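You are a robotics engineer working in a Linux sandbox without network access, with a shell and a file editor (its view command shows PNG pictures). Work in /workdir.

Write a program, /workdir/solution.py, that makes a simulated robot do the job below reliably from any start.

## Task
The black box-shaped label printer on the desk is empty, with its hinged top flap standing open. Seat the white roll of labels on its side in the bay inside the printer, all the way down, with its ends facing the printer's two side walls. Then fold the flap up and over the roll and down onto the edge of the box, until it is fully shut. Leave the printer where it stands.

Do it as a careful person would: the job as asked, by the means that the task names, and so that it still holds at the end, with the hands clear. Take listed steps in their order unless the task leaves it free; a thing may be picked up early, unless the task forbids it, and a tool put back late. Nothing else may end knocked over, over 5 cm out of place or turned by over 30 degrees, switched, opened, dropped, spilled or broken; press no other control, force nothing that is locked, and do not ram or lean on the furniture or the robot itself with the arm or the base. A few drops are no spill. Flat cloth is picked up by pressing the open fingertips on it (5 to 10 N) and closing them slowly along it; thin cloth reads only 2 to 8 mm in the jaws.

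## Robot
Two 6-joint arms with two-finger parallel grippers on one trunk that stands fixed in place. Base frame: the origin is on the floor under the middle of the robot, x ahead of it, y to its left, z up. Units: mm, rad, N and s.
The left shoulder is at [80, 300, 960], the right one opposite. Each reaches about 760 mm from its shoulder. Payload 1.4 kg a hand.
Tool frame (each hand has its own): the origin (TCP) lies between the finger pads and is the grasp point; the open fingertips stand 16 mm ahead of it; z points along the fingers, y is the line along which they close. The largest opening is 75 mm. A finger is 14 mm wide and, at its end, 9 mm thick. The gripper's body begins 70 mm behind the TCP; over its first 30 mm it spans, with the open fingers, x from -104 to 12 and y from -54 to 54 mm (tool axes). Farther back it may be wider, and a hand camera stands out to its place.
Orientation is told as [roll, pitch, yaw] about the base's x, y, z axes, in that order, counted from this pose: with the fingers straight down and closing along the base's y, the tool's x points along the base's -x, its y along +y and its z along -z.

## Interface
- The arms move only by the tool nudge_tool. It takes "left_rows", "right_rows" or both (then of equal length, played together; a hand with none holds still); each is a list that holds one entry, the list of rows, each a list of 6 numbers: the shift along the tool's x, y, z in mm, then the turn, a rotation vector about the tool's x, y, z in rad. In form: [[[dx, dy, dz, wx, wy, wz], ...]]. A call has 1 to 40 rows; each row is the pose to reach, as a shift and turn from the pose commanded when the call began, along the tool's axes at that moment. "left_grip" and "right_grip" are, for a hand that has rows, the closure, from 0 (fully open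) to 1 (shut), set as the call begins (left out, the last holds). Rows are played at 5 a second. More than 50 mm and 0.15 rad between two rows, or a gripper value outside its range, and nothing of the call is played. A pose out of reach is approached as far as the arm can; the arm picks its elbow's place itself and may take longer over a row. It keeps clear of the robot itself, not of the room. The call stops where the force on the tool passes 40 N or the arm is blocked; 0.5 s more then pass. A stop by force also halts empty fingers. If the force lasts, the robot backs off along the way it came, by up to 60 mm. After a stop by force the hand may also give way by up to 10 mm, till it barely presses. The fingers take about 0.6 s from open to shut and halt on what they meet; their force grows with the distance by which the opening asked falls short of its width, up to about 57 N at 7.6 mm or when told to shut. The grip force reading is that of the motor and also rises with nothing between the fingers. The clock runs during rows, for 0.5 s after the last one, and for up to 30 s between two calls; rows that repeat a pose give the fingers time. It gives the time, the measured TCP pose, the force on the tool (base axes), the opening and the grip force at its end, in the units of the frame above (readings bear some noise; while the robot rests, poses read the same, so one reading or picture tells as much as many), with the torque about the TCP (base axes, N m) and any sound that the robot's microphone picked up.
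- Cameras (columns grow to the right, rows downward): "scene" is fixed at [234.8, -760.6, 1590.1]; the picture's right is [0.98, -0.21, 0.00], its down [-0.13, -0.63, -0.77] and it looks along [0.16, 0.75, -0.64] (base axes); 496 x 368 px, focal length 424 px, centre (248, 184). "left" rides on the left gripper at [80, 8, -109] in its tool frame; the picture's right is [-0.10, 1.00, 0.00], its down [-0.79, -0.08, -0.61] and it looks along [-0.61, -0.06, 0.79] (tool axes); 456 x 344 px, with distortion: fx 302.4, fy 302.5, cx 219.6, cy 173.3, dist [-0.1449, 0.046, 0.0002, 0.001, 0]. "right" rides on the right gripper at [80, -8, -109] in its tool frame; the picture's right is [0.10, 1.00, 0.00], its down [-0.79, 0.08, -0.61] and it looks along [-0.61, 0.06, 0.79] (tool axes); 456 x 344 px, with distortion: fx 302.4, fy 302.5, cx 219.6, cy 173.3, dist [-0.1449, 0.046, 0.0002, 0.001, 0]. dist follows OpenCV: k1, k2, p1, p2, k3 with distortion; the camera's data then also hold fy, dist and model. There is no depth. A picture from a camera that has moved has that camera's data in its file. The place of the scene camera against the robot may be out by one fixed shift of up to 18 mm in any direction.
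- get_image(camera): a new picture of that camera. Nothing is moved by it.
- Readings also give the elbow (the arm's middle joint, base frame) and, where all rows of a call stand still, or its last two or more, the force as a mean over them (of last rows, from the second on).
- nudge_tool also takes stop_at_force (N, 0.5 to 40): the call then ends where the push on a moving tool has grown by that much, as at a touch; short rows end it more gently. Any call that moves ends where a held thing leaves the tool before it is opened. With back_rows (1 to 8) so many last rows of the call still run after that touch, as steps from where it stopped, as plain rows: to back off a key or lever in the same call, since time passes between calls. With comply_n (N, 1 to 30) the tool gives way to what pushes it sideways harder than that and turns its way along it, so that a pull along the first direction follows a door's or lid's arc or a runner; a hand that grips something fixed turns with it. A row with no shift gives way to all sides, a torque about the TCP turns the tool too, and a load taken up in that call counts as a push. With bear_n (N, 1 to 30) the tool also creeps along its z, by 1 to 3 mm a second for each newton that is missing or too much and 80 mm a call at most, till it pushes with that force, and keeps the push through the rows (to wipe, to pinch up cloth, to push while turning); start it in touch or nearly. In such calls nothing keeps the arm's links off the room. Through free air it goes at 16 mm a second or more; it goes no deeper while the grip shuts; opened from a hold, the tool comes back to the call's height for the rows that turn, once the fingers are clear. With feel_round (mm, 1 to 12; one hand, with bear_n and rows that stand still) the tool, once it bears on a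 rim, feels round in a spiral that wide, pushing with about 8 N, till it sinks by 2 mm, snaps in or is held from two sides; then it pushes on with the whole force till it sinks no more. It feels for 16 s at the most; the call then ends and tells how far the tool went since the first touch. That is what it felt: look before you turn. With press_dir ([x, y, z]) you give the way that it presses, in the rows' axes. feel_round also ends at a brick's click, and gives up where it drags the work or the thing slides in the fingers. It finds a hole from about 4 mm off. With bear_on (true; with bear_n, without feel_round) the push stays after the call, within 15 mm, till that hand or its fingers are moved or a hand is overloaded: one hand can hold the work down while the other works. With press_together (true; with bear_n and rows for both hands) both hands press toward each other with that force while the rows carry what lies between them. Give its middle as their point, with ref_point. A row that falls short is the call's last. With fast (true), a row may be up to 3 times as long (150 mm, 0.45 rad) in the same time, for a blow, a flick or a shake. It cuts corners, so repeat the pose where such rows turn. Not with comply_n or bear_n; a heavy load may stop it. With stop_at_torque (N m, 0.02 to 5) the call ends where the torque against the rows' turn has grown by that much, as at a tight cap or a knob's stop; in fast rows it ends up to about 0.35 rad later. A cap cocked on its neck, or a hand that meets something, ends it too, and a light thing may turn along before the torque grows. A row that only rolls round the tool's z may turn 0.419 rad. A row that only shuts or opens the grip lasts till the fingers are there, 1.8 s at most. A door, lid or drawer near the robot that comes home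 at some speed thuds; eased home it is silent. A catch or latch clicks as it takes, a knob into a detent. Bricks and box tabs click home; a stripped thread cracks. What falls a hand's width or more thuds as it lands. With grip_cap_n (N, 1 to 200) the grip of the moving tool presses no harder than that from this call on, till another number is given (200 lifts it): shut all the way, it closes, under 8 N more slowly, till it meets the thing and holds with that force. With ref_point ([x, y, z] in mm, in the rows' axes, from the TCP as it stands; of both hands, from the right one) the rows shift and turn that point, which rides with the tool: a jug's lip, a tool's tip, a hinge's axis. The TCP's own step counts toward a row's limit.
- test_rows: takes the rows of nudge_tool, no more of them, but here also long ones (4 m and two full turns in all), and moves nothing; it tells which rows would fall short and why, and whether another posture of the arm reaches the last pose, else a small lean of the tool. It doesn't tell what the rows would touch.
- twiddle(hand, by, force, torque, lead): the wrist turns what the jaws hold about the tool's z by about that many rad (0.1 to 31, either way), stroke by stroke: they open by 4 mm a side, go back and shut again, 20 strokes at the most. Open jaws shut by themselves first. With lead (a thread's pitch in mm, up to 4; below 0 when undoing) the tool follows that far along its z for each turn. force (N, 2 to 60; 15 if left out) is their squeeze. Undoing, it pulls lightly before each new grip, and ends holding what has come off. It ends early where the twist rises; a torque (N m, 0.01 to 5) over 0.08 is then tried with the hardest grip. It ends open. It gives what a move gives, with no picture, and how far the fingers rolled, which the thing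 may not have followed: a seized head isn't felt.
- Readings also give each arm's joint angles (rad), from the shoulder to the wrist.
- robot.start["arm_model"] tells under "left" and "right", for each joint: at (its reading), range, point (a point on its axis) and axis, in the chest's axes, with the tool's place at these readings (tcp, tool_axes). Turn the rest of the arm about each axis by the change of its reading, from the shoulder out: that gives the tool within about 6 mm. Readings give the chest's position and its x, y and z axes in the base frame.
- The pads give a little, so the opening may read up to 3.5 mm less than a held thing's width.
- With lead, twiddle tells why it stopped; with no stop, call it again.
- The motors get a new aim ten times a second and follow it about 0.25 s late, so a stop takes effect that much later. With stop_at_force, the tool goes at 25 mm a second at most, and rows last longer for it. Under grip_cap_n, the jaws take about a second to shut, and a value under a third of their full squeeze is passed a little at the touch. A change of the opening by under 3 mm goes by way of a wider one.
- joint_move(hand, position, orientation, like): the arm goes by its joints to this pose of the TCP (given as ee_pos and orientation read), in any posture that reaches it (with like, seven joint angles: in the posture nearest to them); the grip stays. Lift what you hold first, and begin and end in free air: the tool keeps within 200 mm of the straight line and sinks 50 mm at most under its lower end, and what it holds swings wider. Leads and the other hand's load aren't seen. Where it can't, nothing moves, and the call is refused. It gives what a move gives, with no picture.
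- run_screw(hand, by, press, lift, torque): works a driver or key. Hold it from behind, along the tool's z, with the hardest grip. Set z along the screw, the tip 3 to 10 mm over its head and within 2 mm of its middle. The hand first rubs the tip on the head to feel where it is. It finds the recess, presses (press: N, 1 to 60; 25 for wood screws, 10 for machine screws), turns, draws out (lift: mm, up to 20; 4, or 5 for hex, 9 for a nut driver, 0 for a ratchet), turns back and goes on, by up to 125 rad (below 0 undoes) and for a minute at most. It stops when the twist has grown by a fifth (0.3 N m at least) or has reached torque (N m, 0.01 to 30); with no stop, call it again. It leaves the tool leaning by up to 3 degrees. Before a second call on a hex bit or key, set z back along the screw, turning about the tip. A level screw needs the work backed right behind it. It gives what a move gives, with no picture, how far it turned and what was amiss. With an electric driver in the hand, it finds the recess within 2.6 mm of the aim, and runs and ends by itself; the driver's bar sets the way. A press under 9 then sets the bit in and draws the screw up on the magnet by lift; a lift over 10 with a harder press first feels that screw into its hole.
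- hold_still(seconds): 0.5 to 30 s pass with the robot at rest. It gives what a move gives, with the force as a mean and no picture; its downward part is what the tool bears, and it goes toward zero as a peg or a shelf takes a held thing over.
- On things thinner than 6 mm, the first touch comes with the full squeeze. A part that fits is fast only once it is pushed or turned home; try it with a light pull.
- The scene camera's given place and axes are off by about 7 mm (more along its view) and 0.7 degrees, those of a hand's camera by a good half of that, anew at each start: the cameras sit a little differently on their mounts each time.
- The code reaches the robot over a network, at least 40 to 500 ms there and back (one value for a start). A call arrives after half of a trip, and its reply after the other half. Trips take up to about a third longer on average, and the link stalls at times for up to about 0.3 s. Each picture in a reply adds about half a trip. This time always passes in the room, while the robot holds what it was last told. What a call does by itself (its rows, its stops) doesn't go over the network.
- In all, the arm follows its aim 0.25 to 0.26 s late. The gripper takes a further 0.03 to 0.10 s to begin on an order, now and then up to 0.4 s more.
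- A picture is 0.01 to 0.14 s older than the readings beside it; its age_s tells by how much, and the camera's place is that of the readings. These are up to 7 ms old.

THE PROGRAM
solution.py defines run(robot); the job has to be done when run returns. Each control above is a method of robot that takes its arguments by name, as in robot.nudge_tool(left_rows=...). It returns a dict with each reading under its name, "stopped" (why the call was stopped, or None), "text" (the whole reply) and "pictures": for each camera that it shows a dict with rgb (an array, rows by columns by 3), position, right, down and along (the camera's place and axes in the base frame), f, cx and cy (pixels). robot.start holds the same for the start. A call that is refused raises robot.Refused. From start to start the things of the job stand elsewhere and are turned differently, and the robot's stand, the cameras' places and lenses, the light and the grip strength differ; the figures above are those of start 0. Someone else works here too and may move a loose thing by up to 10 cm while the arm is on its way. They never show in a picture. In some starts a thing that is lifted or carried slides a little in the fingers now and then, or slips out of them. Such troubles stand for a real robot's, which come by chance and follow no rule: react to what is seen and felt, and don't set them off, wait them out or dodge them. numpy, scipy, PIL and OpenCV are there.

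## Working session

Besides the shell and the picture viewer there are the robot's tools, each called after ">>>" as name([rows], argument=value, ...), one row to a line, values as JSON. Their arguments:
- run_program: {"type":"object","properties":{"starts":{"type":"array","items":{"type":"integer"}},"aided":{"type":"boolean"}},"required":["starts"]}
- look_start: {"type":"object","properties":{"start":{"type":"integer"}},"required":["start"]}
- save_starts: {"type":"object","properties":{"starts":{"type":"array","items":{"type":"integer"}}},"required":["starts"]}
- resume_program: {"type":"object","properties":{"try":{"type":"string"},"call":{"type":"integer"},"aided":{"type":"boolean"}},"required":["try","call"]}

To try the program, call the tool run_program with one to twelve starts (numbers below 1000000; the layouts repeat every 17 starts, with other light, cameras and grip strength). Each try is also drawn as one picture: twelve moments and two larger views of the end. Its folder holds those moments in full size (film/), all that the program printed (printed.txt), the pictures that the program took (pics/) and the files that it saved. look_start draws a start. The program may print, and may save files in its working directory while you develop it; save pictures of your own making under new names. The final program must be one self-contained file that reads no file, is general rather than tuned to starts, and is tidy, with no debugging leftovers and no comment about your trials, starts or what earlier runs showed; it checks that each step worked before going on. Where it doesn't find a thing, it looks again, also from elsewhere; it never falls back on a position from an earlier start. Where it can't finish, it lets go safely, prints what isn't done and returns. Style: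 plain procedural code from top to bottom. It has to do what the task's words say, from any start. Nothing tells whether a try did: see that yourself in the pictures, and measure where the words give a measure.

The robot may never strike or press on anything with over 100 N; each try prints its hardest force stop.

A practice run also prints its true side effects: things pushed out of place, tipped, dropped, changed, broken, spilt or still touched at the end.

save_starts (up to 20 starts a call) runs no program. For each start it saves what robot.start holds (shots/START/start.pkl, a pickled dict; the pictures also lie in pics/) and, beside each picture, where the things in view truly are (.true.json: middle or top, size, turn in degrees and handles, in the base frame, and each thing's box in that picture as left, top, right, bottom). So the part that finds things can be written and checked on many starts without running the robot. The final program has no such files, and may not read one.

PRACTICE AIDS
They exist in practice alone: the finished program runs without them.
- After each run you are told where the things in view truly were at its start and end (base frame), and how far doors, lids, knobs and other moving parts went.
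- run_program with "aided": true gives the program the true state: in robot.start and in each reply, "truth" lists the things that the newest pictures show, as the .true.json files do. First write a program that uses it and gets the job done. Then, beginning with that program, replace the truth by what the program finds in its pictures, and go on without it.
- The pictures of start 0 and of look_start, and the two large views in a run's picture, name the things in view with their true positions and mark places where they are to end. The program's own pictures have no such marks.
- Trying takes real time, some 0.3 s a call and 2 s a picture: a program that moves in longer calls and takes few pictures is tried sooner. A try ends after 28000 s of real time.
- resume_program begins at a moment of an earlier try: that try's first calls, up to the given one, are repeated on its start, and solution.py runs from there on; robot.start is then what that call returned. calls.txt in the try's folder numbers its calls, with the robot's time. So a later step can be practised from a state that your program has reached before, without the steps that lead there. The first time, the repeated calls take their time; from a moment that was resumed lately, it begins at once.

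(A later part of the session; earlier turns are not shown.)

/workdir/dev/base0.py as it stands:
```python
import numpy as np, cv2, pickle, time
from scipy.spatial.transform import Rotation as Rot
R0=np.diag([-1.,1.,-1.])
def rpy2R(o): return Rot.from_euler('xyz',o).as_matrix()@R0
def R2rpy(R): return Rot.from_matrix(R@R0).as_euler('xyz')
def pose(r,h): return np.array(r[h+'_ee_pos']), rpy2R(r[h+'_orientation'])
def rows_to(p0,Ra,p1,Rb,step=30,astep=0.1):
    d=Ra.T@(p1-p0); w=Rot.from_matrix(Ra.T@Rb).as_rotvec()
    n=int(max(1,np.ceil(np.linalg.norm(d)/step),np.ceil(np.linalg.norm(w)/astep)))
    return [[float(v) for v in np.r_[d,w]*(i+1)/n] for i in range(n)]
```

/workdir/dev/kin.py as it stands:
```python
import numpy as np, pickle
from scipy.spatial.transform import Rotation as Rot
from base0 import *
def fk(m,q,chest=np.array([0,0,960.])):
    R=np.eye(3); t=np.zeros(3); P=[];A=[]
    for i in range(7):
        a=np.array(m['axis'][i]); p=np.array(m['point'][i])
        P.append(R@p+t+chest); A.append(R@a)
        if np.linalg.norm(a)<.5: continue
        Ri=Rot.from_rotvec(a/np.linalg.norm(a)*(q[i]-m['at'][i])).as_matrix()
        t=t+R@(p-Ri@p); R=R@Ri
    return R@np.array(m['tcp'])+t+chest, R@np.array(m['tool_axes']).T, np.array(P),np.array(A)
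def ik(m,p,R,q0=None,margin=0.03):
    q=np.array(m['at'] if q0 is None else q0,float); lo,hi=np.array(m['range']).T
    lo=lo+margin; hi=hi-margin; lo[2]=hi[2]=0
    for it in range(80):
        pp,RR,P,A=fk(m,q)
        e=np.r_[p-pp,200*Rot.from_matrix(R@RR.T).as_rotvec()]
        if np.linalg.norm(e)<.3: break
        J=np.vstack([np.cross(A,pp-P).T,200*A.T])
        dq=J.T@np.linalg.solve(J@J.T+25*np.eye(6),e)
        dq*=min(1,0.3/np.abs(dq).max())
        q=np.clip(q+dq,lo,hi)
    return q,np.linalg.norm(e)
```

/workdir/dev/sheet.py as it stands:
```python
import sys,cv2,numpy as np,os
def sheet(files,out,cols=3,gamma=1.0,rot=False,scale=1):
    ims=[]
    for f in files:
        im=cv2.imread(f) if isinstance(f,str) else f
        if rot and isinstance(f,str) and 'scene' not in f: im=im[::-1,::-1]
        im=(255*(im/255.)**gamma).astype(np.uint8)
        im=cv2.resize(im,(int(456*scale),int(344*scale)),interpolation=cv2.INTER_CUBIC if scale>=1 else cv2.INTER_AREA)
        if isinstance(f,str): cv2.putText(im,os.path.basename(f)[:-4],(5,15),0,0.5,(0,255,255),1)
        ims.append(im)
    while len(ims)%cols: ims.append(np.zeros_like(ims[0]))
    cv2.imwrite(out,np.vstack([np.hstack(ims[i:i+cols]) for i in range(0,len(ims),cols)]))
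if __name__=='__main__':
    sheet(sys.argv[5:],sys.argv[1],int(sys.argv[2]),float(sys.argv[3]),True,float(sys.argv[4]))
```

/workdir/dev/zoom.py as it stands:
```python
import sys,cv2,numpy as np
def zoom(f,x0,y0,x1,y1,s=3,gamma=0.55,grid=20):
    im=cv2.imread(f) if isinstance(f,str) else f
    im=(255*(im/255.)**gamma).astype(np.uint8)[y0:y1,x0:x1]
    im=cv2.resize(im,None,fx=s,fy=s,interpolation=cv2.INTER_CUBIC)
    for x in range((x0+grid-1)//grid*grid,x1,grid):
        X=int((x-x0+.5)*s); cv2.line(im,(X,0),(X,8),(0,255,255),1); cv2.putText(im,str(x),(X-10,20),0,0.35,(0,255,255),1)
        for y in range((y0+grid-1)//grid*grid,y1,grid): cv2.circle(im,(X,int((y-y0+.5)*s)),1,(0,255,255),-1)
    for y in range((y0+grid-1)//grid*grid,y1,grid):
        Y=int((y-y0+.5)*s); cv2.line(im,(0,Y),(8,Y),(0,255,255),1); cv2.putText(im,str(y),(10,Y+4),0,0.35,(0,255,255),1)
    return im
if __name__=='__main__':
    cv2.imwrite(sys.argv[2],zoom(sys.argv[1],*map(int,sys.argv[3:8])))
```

View /tmp/z1.png

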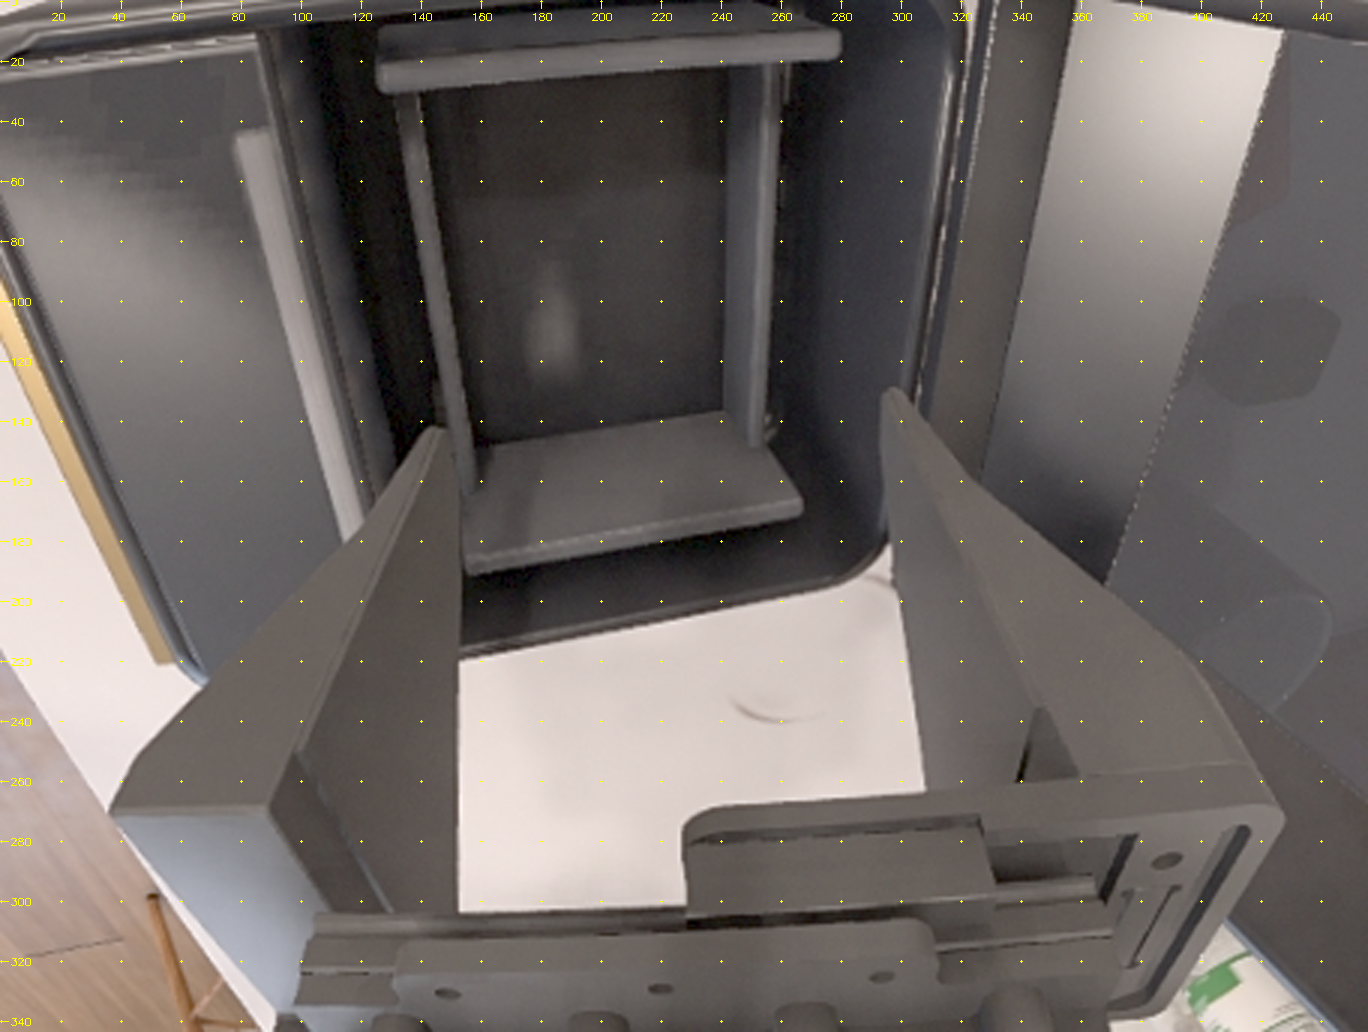

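View /tmp/z2.png

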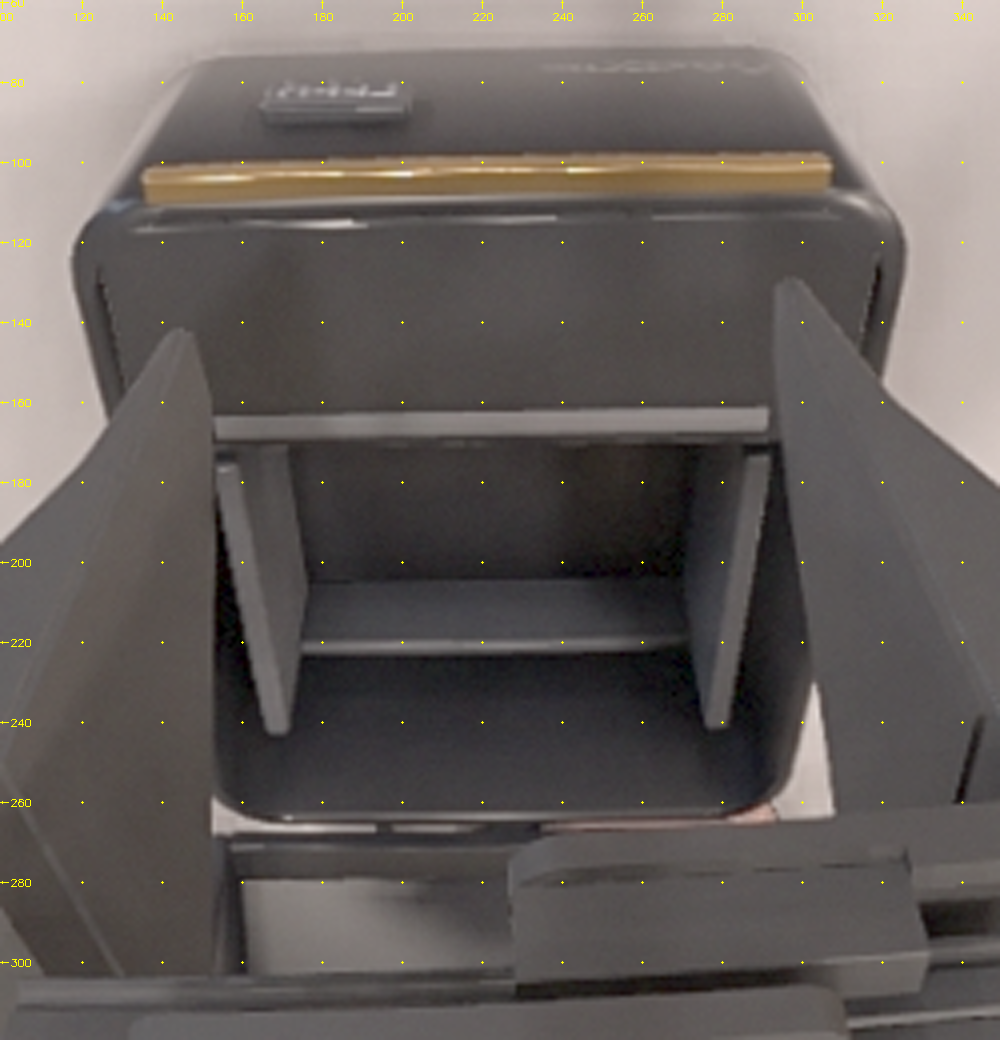

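```bash
cd /workdir; cat > dev/cam.py <<'E'
import numpy as np, json, cv2
from scipy.spatial.transform import Rotation as Rot
def loadpic(f):
    p=json.load(open(f[:-4]+'.json')); p={k:(np.array(v,float) if isinstance(v,list) else v) for k,v in p.items()}
    p['rgb']=cv2.imread(f)[:,:,::-1].copy(); return p
def camR(p):
    U,_,V=np.linalg.svd(np.array([p['right'],p['down'],p['along']])); return U@V
def pix(p,Xc):
    x=Xc[...,0]/Xc[...,2]; y=Xc[...,1]/Xc[...,2]
    if 'dist' in p:
        k1,k2,p1,p2,k3=p['dist']; r=x*x+y*y; g=1+k1*r+k2*r*r+k3*r**3
        x,y=x*g+2*p1*x*y+p2*(r+2*x*x), y*g+p1*(r+2*y*y)+2*p2*x*y
    return np.stack([p['f']*x+p['cx'],p.get('fy',p['f'])*y+p['cy']],-1)
def proj(p,X,d=np.zeros(6)):
    R=camR(p)@Rot.from_rotvec(d[3:]).as_matrix().T
    return pix(p,(np.asarray(X,float)-p['position']-d[:3])@R.T)
E
cat > /tmp/a.py <<'E'
import sys; sys.path.insert(0,'/workdir/dev')
from cam import *
from scipy.optimize import least_squares
A=loadpic('/workdir/runs/004_start0/pics/028_left.png');B=loadpic('/workdir/runs/004_start0/pics/009_left.png')
O=np.array([535,80,750.])
names='gl gt gh rt rh ri bu0 bu1 bv bh su0 su1 sv sh'.split()
x0=np.array([45,6,62,4,35,38,-122,-116,60,72,-62,-56,52,75.])
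def res(x):
    gl,gt,gh,rt,rh,ri,bu0,bu1,bv,bh,su0,su1,sv,sh=x[12:]
    a=[((-gl,53+gt,gh),(125,21)),((-gl,53,gh),(126,31)),((gl,53+gt,gh),(279,9)),((gl,53,gh),(279,19)),
       ((-gl,-53,gh),(155,186)),((gl,-53,gh),(266,166)),((-gl,-53-gt,gh),(156,191)),((gl,-53-gt,gh),(267,171)),
       ((ri,-53,8),(241,137)),((ri,-53,rh),(249,148)),((ri+rt,-53,rh),(254,148)),((-ri,-53,rh),(157,163)),
       ((bu0,-bv,bh),(52,221)),((su0,sv,sh),(78,45)),((su1,sv,sh),(88,43))]
    b=[((bu0,-bv,bh),(135,102)),((bu0,bv,bh),(307,98)),((bu1,-bv,bh),(136,110)),((bu1,bv,bh),(307,106)),
       ((su0,sv,sh),(291,161)),((su1,sv,sh),(291,167)),
       ((gl,-53-gt,gh),(166,243)),((gl,-53,gh),(172,243)),((gl,53,gh),(276,241)),((gl,53+gt,gh),(281,241)),
       ((-gl,-53-gt,gh),(154,175.5)),((-gl,-53,gh),(158,175.5)),((-gl,53,gh),(286,173)),((-gl,53+gt,gh),(291,173)),
       ((ri,-53,rh),(175,219)),((ri,53,rh),(271,218)),((ri,-53,8),(176,205)),((ri,53,8),(269,204))]
    r=[]
    for P,l,d in((A,a,x[:6]),(B,b,x[6:12])):
        r+=list((proj(P,O+np.array([q[0] for q in l]),d)-np.array([q[1] for q in l])).ravel())
        r+=list(d[:3]/10)+list(d[3:]/.06)
    return np.array(r)
s=least_squares(res,np.r_[np.zeros(12),x0],loss='soft_l1')
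np.set_printoptions(precision=2,suppress=True,linewidth=150)
print(s.x[:3],np.degrees(s.x[3:6]),s.x[6:9],np.degrees(s.x[9:12]));print(dict(zip(names,s.x[12:].round(1).tolist())));print(s.fun)
for P,d in((A,s.x[:6]),(B,s.x[6:12])):
    Rt=Rot.from_rotvec(d[3:]).as_matrix()
    tcp={id(A):np.array([529.5,80.8,874.8]),id(B):np.array([417.1,80.6,894.5])}[id(P)]
    print('tcp err',P['position']+d[:3]+Rt@(tcp-P['position'])-tcp)
E
python3 /tmp/a.py
```

```text
[-10.89   1.73   1.08] [-0.24  0.02  4.09] [ 0.94 -9.82  4.16] [0.75 0.17 4.27]
{'gl': 43.4, 'gt': 5.0, 'gh': 57.9, 'rt': 4.3, 'rh': 29.4, 'ri': 38.5, 'bu0': -115.9, 'bu1': -110.1, 'bv': 57.5, 'bh': 70.9, 'su0': -66.8, 'su1': -61.9, 'sv': 52.0, 'sh': 73.9}
[-0.21 -0.17  0.39 -0.36 -0.02  0.82 -0.61 -0.16 -0.63 -0.06  1.22  0.08 -0.58  0.26 -0.23  0.3   0.3  -0.91  0.14  0.19 -0.08 -0.57  0.47  0.14
  0.12  0.15 -0.14 -0.27  0.21  0.37 -1.09  0.17  0.11 -0.07  0.01  1.19 -0.32 -0.17  0.36  0.18  0.15 -0.29 -0.82  0.15  0.49  0.28 -0.3  -0.38
  0.72 -0.18 -0.42 -0.21 -0.37 -0.02 -0.48 -0.16 -0.78  0.22  1.1   0.11 -0.4   0.18  0.52  0.07 -0.94  0.25  1.23 -0.52  0.14  0.62  0.62 -0.1
  0.09 -0.98  0.42  0.22  0.05  1.24]
tcp err [-5.23  2.98  1.4 ]
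tcp err [ 1.03 -2.43  3.86]
```

```bash
cd /workdir
cat > /tmp/a.py <<'E'
import sys; sys.path.insert(0,'/workdir/dev')
from cam import *
from sheet import sheet
fs=[f'/workdir/shots/{s}/pics/000_scene.png' for s in (0,1,9,10,12,16)]+['/workdir/runs/004_start0/pics/041_right.png','/workdir/runs/004_start0/pics/044_right.png','/workdir/shots/10/pics/000_right.png']
ims=[]
for f in fs:
    im=cv2.imread(f).astype(np.float32); im=cv2.GaussianBlur(im,(0,0),1)
    L=np.log(im+8); g=L[...,1]-(L[...,0]+L[...,2])/2
    m=np.median(g[im.mean(2)>120])
    ims.append(cv2.cvtColor(np.clip(128+(g-m)*1500,0,255).astype(np.uint8),cv2.COLOR_GRAY2BGR))
sheet(ims,'/tmp/s.png',3,scale=.9)
E
python3 /tmp/a.py
```

```text
(no output)
```

View /tmp/s.png

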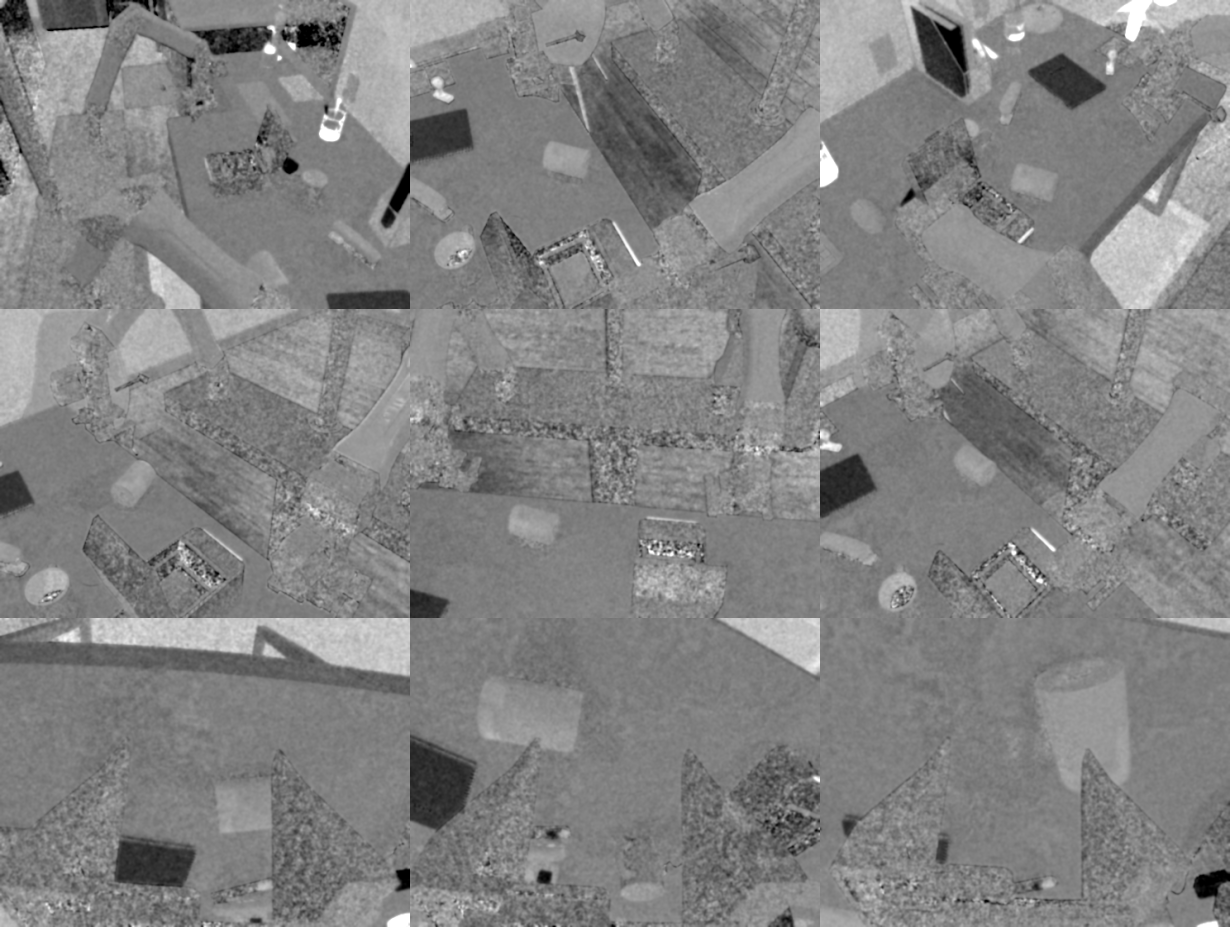

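```bash
cd /workdir; cat > /tmp/a.py <<'E'
import sys; sys.path.insert(0,'/workdir/dev')
from cam import *
from base0 import *
from sheet import sheet
np.set_printoptions(precision=3,suppress=True,linewidth=170)
ims=[]
for s in range(17):
    d=pickle.load(open(f'/workdir/shots/{s}/start.pkl','rb'))
    for h in('left','right'):
        p=d['pictures'][h]; t,R=pose(d,h)
        if s<9: print(s,h,(R.T@(p['position']-t)).round(1),R.T@p['along'],R.T@p['right'],p['f'],p['cx'],p['cy'],p['dist'][:2],p['rgb'].shape)
        im=(255*(p['rgb'][:,:,::-1]/255.)**.7).astype(np.uint8).copy()
        for X in([0,37.5,16],[0,-37.5,16],[0,0,0]):
            u=proj(p,t+R@np.array(X)); cv2.circle(im,tuple(u.round().astype(int).tolist()),3,(0,0,255),-1)
        if s in(1,2,3,5,7,10,12,16): ims.append(im)
sheet(ims,'/tmp/s.png',4,scale=.75)
E
python3 /tmp/a.py
```

```text
0 left [  80.1    8.1 -108.4] [-0.61  -0.058  0.79 ] [-0.096  0.995 -0.001] 302.4 219.6 173.3 [-0.145  0.046] (344, 456, 3)
0 right [  80.3   -8.  -109.8] [-0.608  0.06   0.791] [ 0.098  0.995 -0.   ] 302.4 219.6 173.3 [-0.145  0.046] (344, 456, 3)
1 left [  79.8    8.2 -108.5] [-0.61  -0.058  0.79 ] [-0.097  0.995 -0.001] 302.4 219.6 173.3 [-0.145  0.046] (344, 456, 3)
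1 right [  78.2   -8.  -107.3] [-0.61  0.06  0.79] [ 0.097  0.995 -0.001] 302.4 219.6 173.3 [-0.145  0.046] (344, 456, 3)
2 left [  79.9    7.2 -108.3] [-0.611 -0.059  0.79 ] [-0.096  0.995  0.   ] 302.4 219.6 173.3 [-0.145  0.046] (344, 456, 3)
2 right [  79.8   -7.7 -109.7] [-0.609  0.06   0.791] [ 0.098  0.995 -0.   ] 302.4 219.6 173.3 [-0.145  0.046] (344, 456, 3)
3 left [  80.9    7.8 -108.6] [-0.61 -0.06  0.79] [-0.098  0.995  0.   ] 302.4 219.6 173.3 [-0.145  0.046] (344, 456, 3)
3 right [  80.3   -7.8 -109.6] [-0.61   0.059  0.79 ] [0.098 0.995 0.002] 302.4 219.6 173.3 [-0.145  0.046] (344, 456, 3)
4 left [  81.     7.9 -108.1] [-0.608 -0.059  0.792] [-0.097  0.995 -0.001] 302.4 219.6 173.3 [-0.145  0.046] (344, 456, 3)
4 right [  79.9   -8.3 -109.8] [-0.608  0.061  0.792] [ 0.097  0.995 -0.002] 302.4 219.6 173.3 [-0.145  0.046] (344, 456, 3)
5 left [  80.6    7.4 -108.4] [-0.609 -0.06   0.791] [-0.098  0.995 -0.   ] 302.4 219.6 173.3 [-0.145  0.046] (344, 456, 3)
5 right [  79.6   -8.1 -109.6] [-0.609  0.059  0.791] [0.098 0.995 0.001] 302.4 219.6 173.3 [-0.145  0.046] (344, 456, 3)
6 left [  79.7    8.4 -108.1] [-0.609 -0.058  0.791] [-0.096  0.995 -0.001] 302.4 219.6 173.3 [-0.145  0.046] (344, 456, 3)
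6 right [  80.3   -7.7 -109.7] [-0.608  0.06   0.791] [ 0.097  0.995 -0.001] 302.4 219.6 173.3 [-0.145  0.046] (344, 456, 3)
7 left [  80.4    8.  -108.5] [-0.609 -0.058  0.791] [-0.097  0.995 -0.001] 302.4 219.6 173.3 [-0.145  0.046] (344, 456, 3)
7 right [  80.1   -8.1 -109.3] [-0.609  0.059  0.791] [ 0.096  0.995 -0.001] 302.4 219.6 173.3 [-0.145  0.046] (344, 456, 3)
8 left [  79.5    7.7 -108.5] [-0.607 -0.06   0.793] [-0.098  0.995  0.   ] 302.4 219.6 173.3 [-0.145  0.046] (344, 456, 3)
8 right [  80.2   -7.3 -109.2] [-0.608  0.058  0.792] [0.098 0.995 0.001] 302.4 219.6 173.3 [-0.145  0.046] (344, 456, 3)
```

View /tmp/s.png

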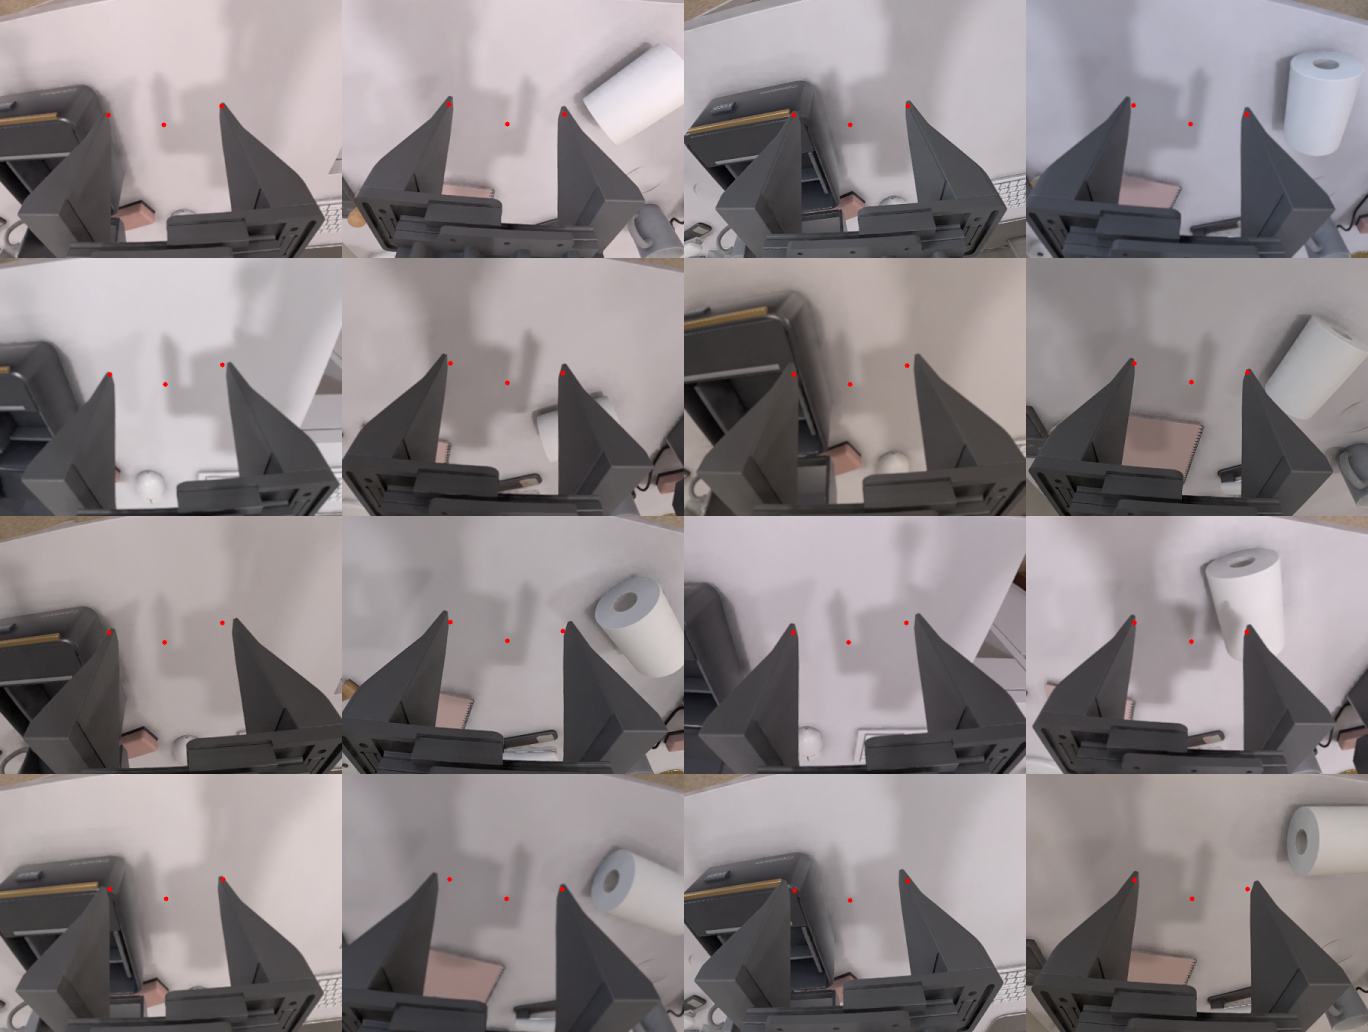

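```bash
cd /workdir; cat > dev/p1_geom.py <<'E'
from types import SimpleNamespace

import cv2
import numpy as np
from scipy.spatial.transform import Rotation

X, Y, Z = np.eye(3)


# ---------------------------------------------------------------- poses (4 x 4 matrices)

def frame(position=(0, 0, 0), turn=(0, 0, 0)):
    pose = np.eye(4)
    pose[:3, :3] = cv2.Rodrigues(np.array(turn, float))[0]
    pose[:3, 3] = position
    return pose


def inv(pose):
    return np.linalg.inv(pose)


def apply(pose, points):
    return np.asarray(points, float) @ pose[:3, :3].T + pose[:3, 3]


def turn_of(pose):
    return Rotation.from_matrix(pose[:3, :3]).as_rotvec()


def yaw_of(pose):
    return np.arctan2(pose[1, 0], pose[0, 0])


def unit(vectors):
    return vectors / (np.linalg.norm(vectors, axis=-1, keepdims=True) + 1e-12)


def wrap(angle, period=2 * np.pi):
    return (angle + period / 2) % period - period / 2


DOWNWARD = frame(turn=np.pi * Y)


def read_pose(reply, hand):
    turn = Rotation.from_euler("xyz", reply[hand + "_orientation"]).as_rotvec()
    return frame(reply[hand + "_ee_pos"], turn) @ DOWNWARD

E
cat > dev/p2_kin.py <<'E'

# ---------------------------------------------------------------- arm model

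def forward(arm, joints):
    """Tool poses and Jacobians for a batch of joint angles."""
    pose = np.tile(arm.chest, (len(joints), 1, 1))
    points, axes = [], []
    for i, (point, axis) in enumerate(zip(arm.points, arm.axes)):
        points.append(pose[:, :3, :3] @ point + pose[:, :3, 3])
        axes.append(pose[:, :3, :3] @ axis)
        step = np.tile(np.eye(4), (len(joints), 1, 1))
        step[:, :3, :3] = Rotation.from_rotvec(np.outer(joints[:, i] - arm.at[i], axis)).as_matrix()
        step[:, :3, 3] = point - step[:, :3, :3] @ point
        pose = pose @ step
    pose = pose @ arm.tool
    points, axes = np.stack(points, 1), np.stack(axes, 1)
    shifts = np.cross(axes, pose[:, None, :3, 3] - points)
    return pose, np.concatenate([shifts, LEVER * axes], 2).transpose(0, 2, 1)


def solve_joints(arm, poses):
    """Joint angles for a batch of poses, and the least room (rad) to a joint's end, < 0 if out of reach."""
    poses = np.reshape(poses, (-1, 4, 4))
    joints = np.tile(arm.at, (len(poses), 1))
    for _ in range(25):
        pose, jacobian = forward(arm, joints)
        turn = Rotation.from_matrix(poses[:, :3, :3] @ pose[:, :3, :3].transpose(0, 2, 1)).as_rotvec()
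        error = np.concatenate([poses[:, :3, 3] - pose[:, :3, 3], LEVER * turn], 1)
        across = jacobian.transpose(0, 2, 1)
        step = (across @ np.linalg.solve(jacobian @ across + 20 * np.eye(6), error[..., None]))[..., 0]
        step /= np.maximum(1, np.abs(step).max(1, keepdims=True) / 0.35)
        joints = np.clip(joints + step, arm.low, arm.high)
    room = np.minimum(joints - arm.low, arm.high - joints)[:, arm.high > arm.low].min(1)
    miss = np.linalg.norm(error, axis=1)
    return joints, np.where(miss < 1.0, room, -miss / LEVER)

E
cat > dev/arm0.py <<'E'
LEVER=200.
def make_arm(start,hand):
    m=start['arm_model'][hand]
    chest=np.eye(4); chest[:3,:3]=np.array(start['chest axes']).T; chest[:3,3]=start['chest position']
    tool=np.eye(4); tool[:3,:3]=Rotation.from_matrix(np.array(m['tool_axes']).T).as_matrix(); tool[:3,3]=m['tcp']
    low,high=np.array(m['range']).T
    return SimpleNamespace(name=hand,chest=chest,tool=tool,points=np.array(m['point']),axes=unit(np.array(m['axis'])),at=np.array(m['at']),low=low,high=high,aim=read_pose(start,hand))
def hand_pose(p,yaw,lean=(0,0,0)):
    return frame(p,lean)@frame(turn=yaw*Z)@DOWNWARD
def rows_to(a,b,step=40,astep=.13):
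    d=inv(a)@b; w=turn_of(d); d=d[:3,3]
    n=int(max(1,np.ceil(np.linalg.norm(d)/step),np.ceil(np.linalg.norm(w)/astep)))
    return [[float(v) for v in np.r_[d,w]*(i+1)/n] for i in range(n)]
E
cat dev/p1_geom.py dev/arm0.py dev/p2_kin.py > solution.py; cat >> solution.py <<'E'
import pickle
def run(robot):
    r=robot.start; log=[]
    A={h:make_arm(r,h) for h in('left','right')}
    T={t['name']:t for t in r['truth']}
    O=np.array(T['label printer']['centre'])+[27,0,-37]
    roll=np.array(T['label roll']['centre']); ry=np.radians(T['label roll']['yaw'])
    def go(h,P,tag=None,grip=None):
        a=A[h]
        rows=rows_to(a.aim,P)
        q,room=solve_joints(a,[a.aim@frame(w[:3],w[3:]) for w in rows])
        if room.min()<0.02: print('SKIP',tag); return
        kw={} if grip is None else {h+'_grip':grip}
        r=robot.nudge_tool(**{h+'_rows':[rows+[rows[-1]]*(1 if grip is None else 5)]},**kw)
        a.aim=P
        if r['stopped']: print(tag,r['stopped'])
        if tag:
            g=robot.get_image(camera=h)
            log.append(dict(tag=tag,hand=h,reply=r,pic=g['pictures'][h],truth=g['truth'],aim=P))
    go('right',hand_pose([330,-400,950],0),'fing')
    go('right',A['right'].aim,'fing',0.4); go('right',A['right'].aim,None,0.)
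    go('left',hand_pose([330,280,1000],0,[0,-.1,0]),'fing')
    go('left',A['left'].aim,'fing',0.4); go('left',A['left'].aim,None,0.)
    for p,yaw,lean in [((-150,100,270),0,(0,-.3,0)),((-150,0,200),0,(0,-.15,0)),((-90,0,150),0,(0,-.3,0)),((-90,0,200),0.7,(0,-.3,0)),((-40,0,180),1.5,(0,-.35,0)),((-10,0,135),1.5,(0,-.22,0)),((-10,0,105),1.5,(0,-.2,0)),
                       ((-40,-40,180),1.5,(0,-.4,0)),((-60,0,180),-.7,(0,-.35,0)),((-40,0,180),-1.57,(0,-.4,0)),((-10,0,135),-1.57,(0,-.3,0)),((-10,0,105),-1.57,(0,-.28,0)),((-60,-100,190),-1.57,(0,-.6,0))]:
        go('left',hand_pose(O+p,yaw,lean),'printer')
    go('left',hand_pose([350,300,980],0,[0,-.1,0]))
    go('right',hand_pose([330,-200,1020],0.2,[0,-.2,0]),'roll')
    rad=unit(roll*[1,1,0]-[60,-300,0]); ra=np.arctan2(rad[1],rad[0]); yaw=ra+wrap(ry-ra,np.pi)
    for hgt in(170,100,60):
        for l in(0,.15,.3,.45,.6):
            P=hand_pose(roll+[0,0,hgt],yaw,l*np.cross(rad,Z))
            if solve_joints(A['right'],P)[1][0]>.08: break
        go('right',P,'roll')
    pickle.dump(dict(log=log,O=O,start={k:v for k,v in robot.start.items() if k!='pictures'}),open('log.pkl','wb'))
E
```

```text
(no output)
```

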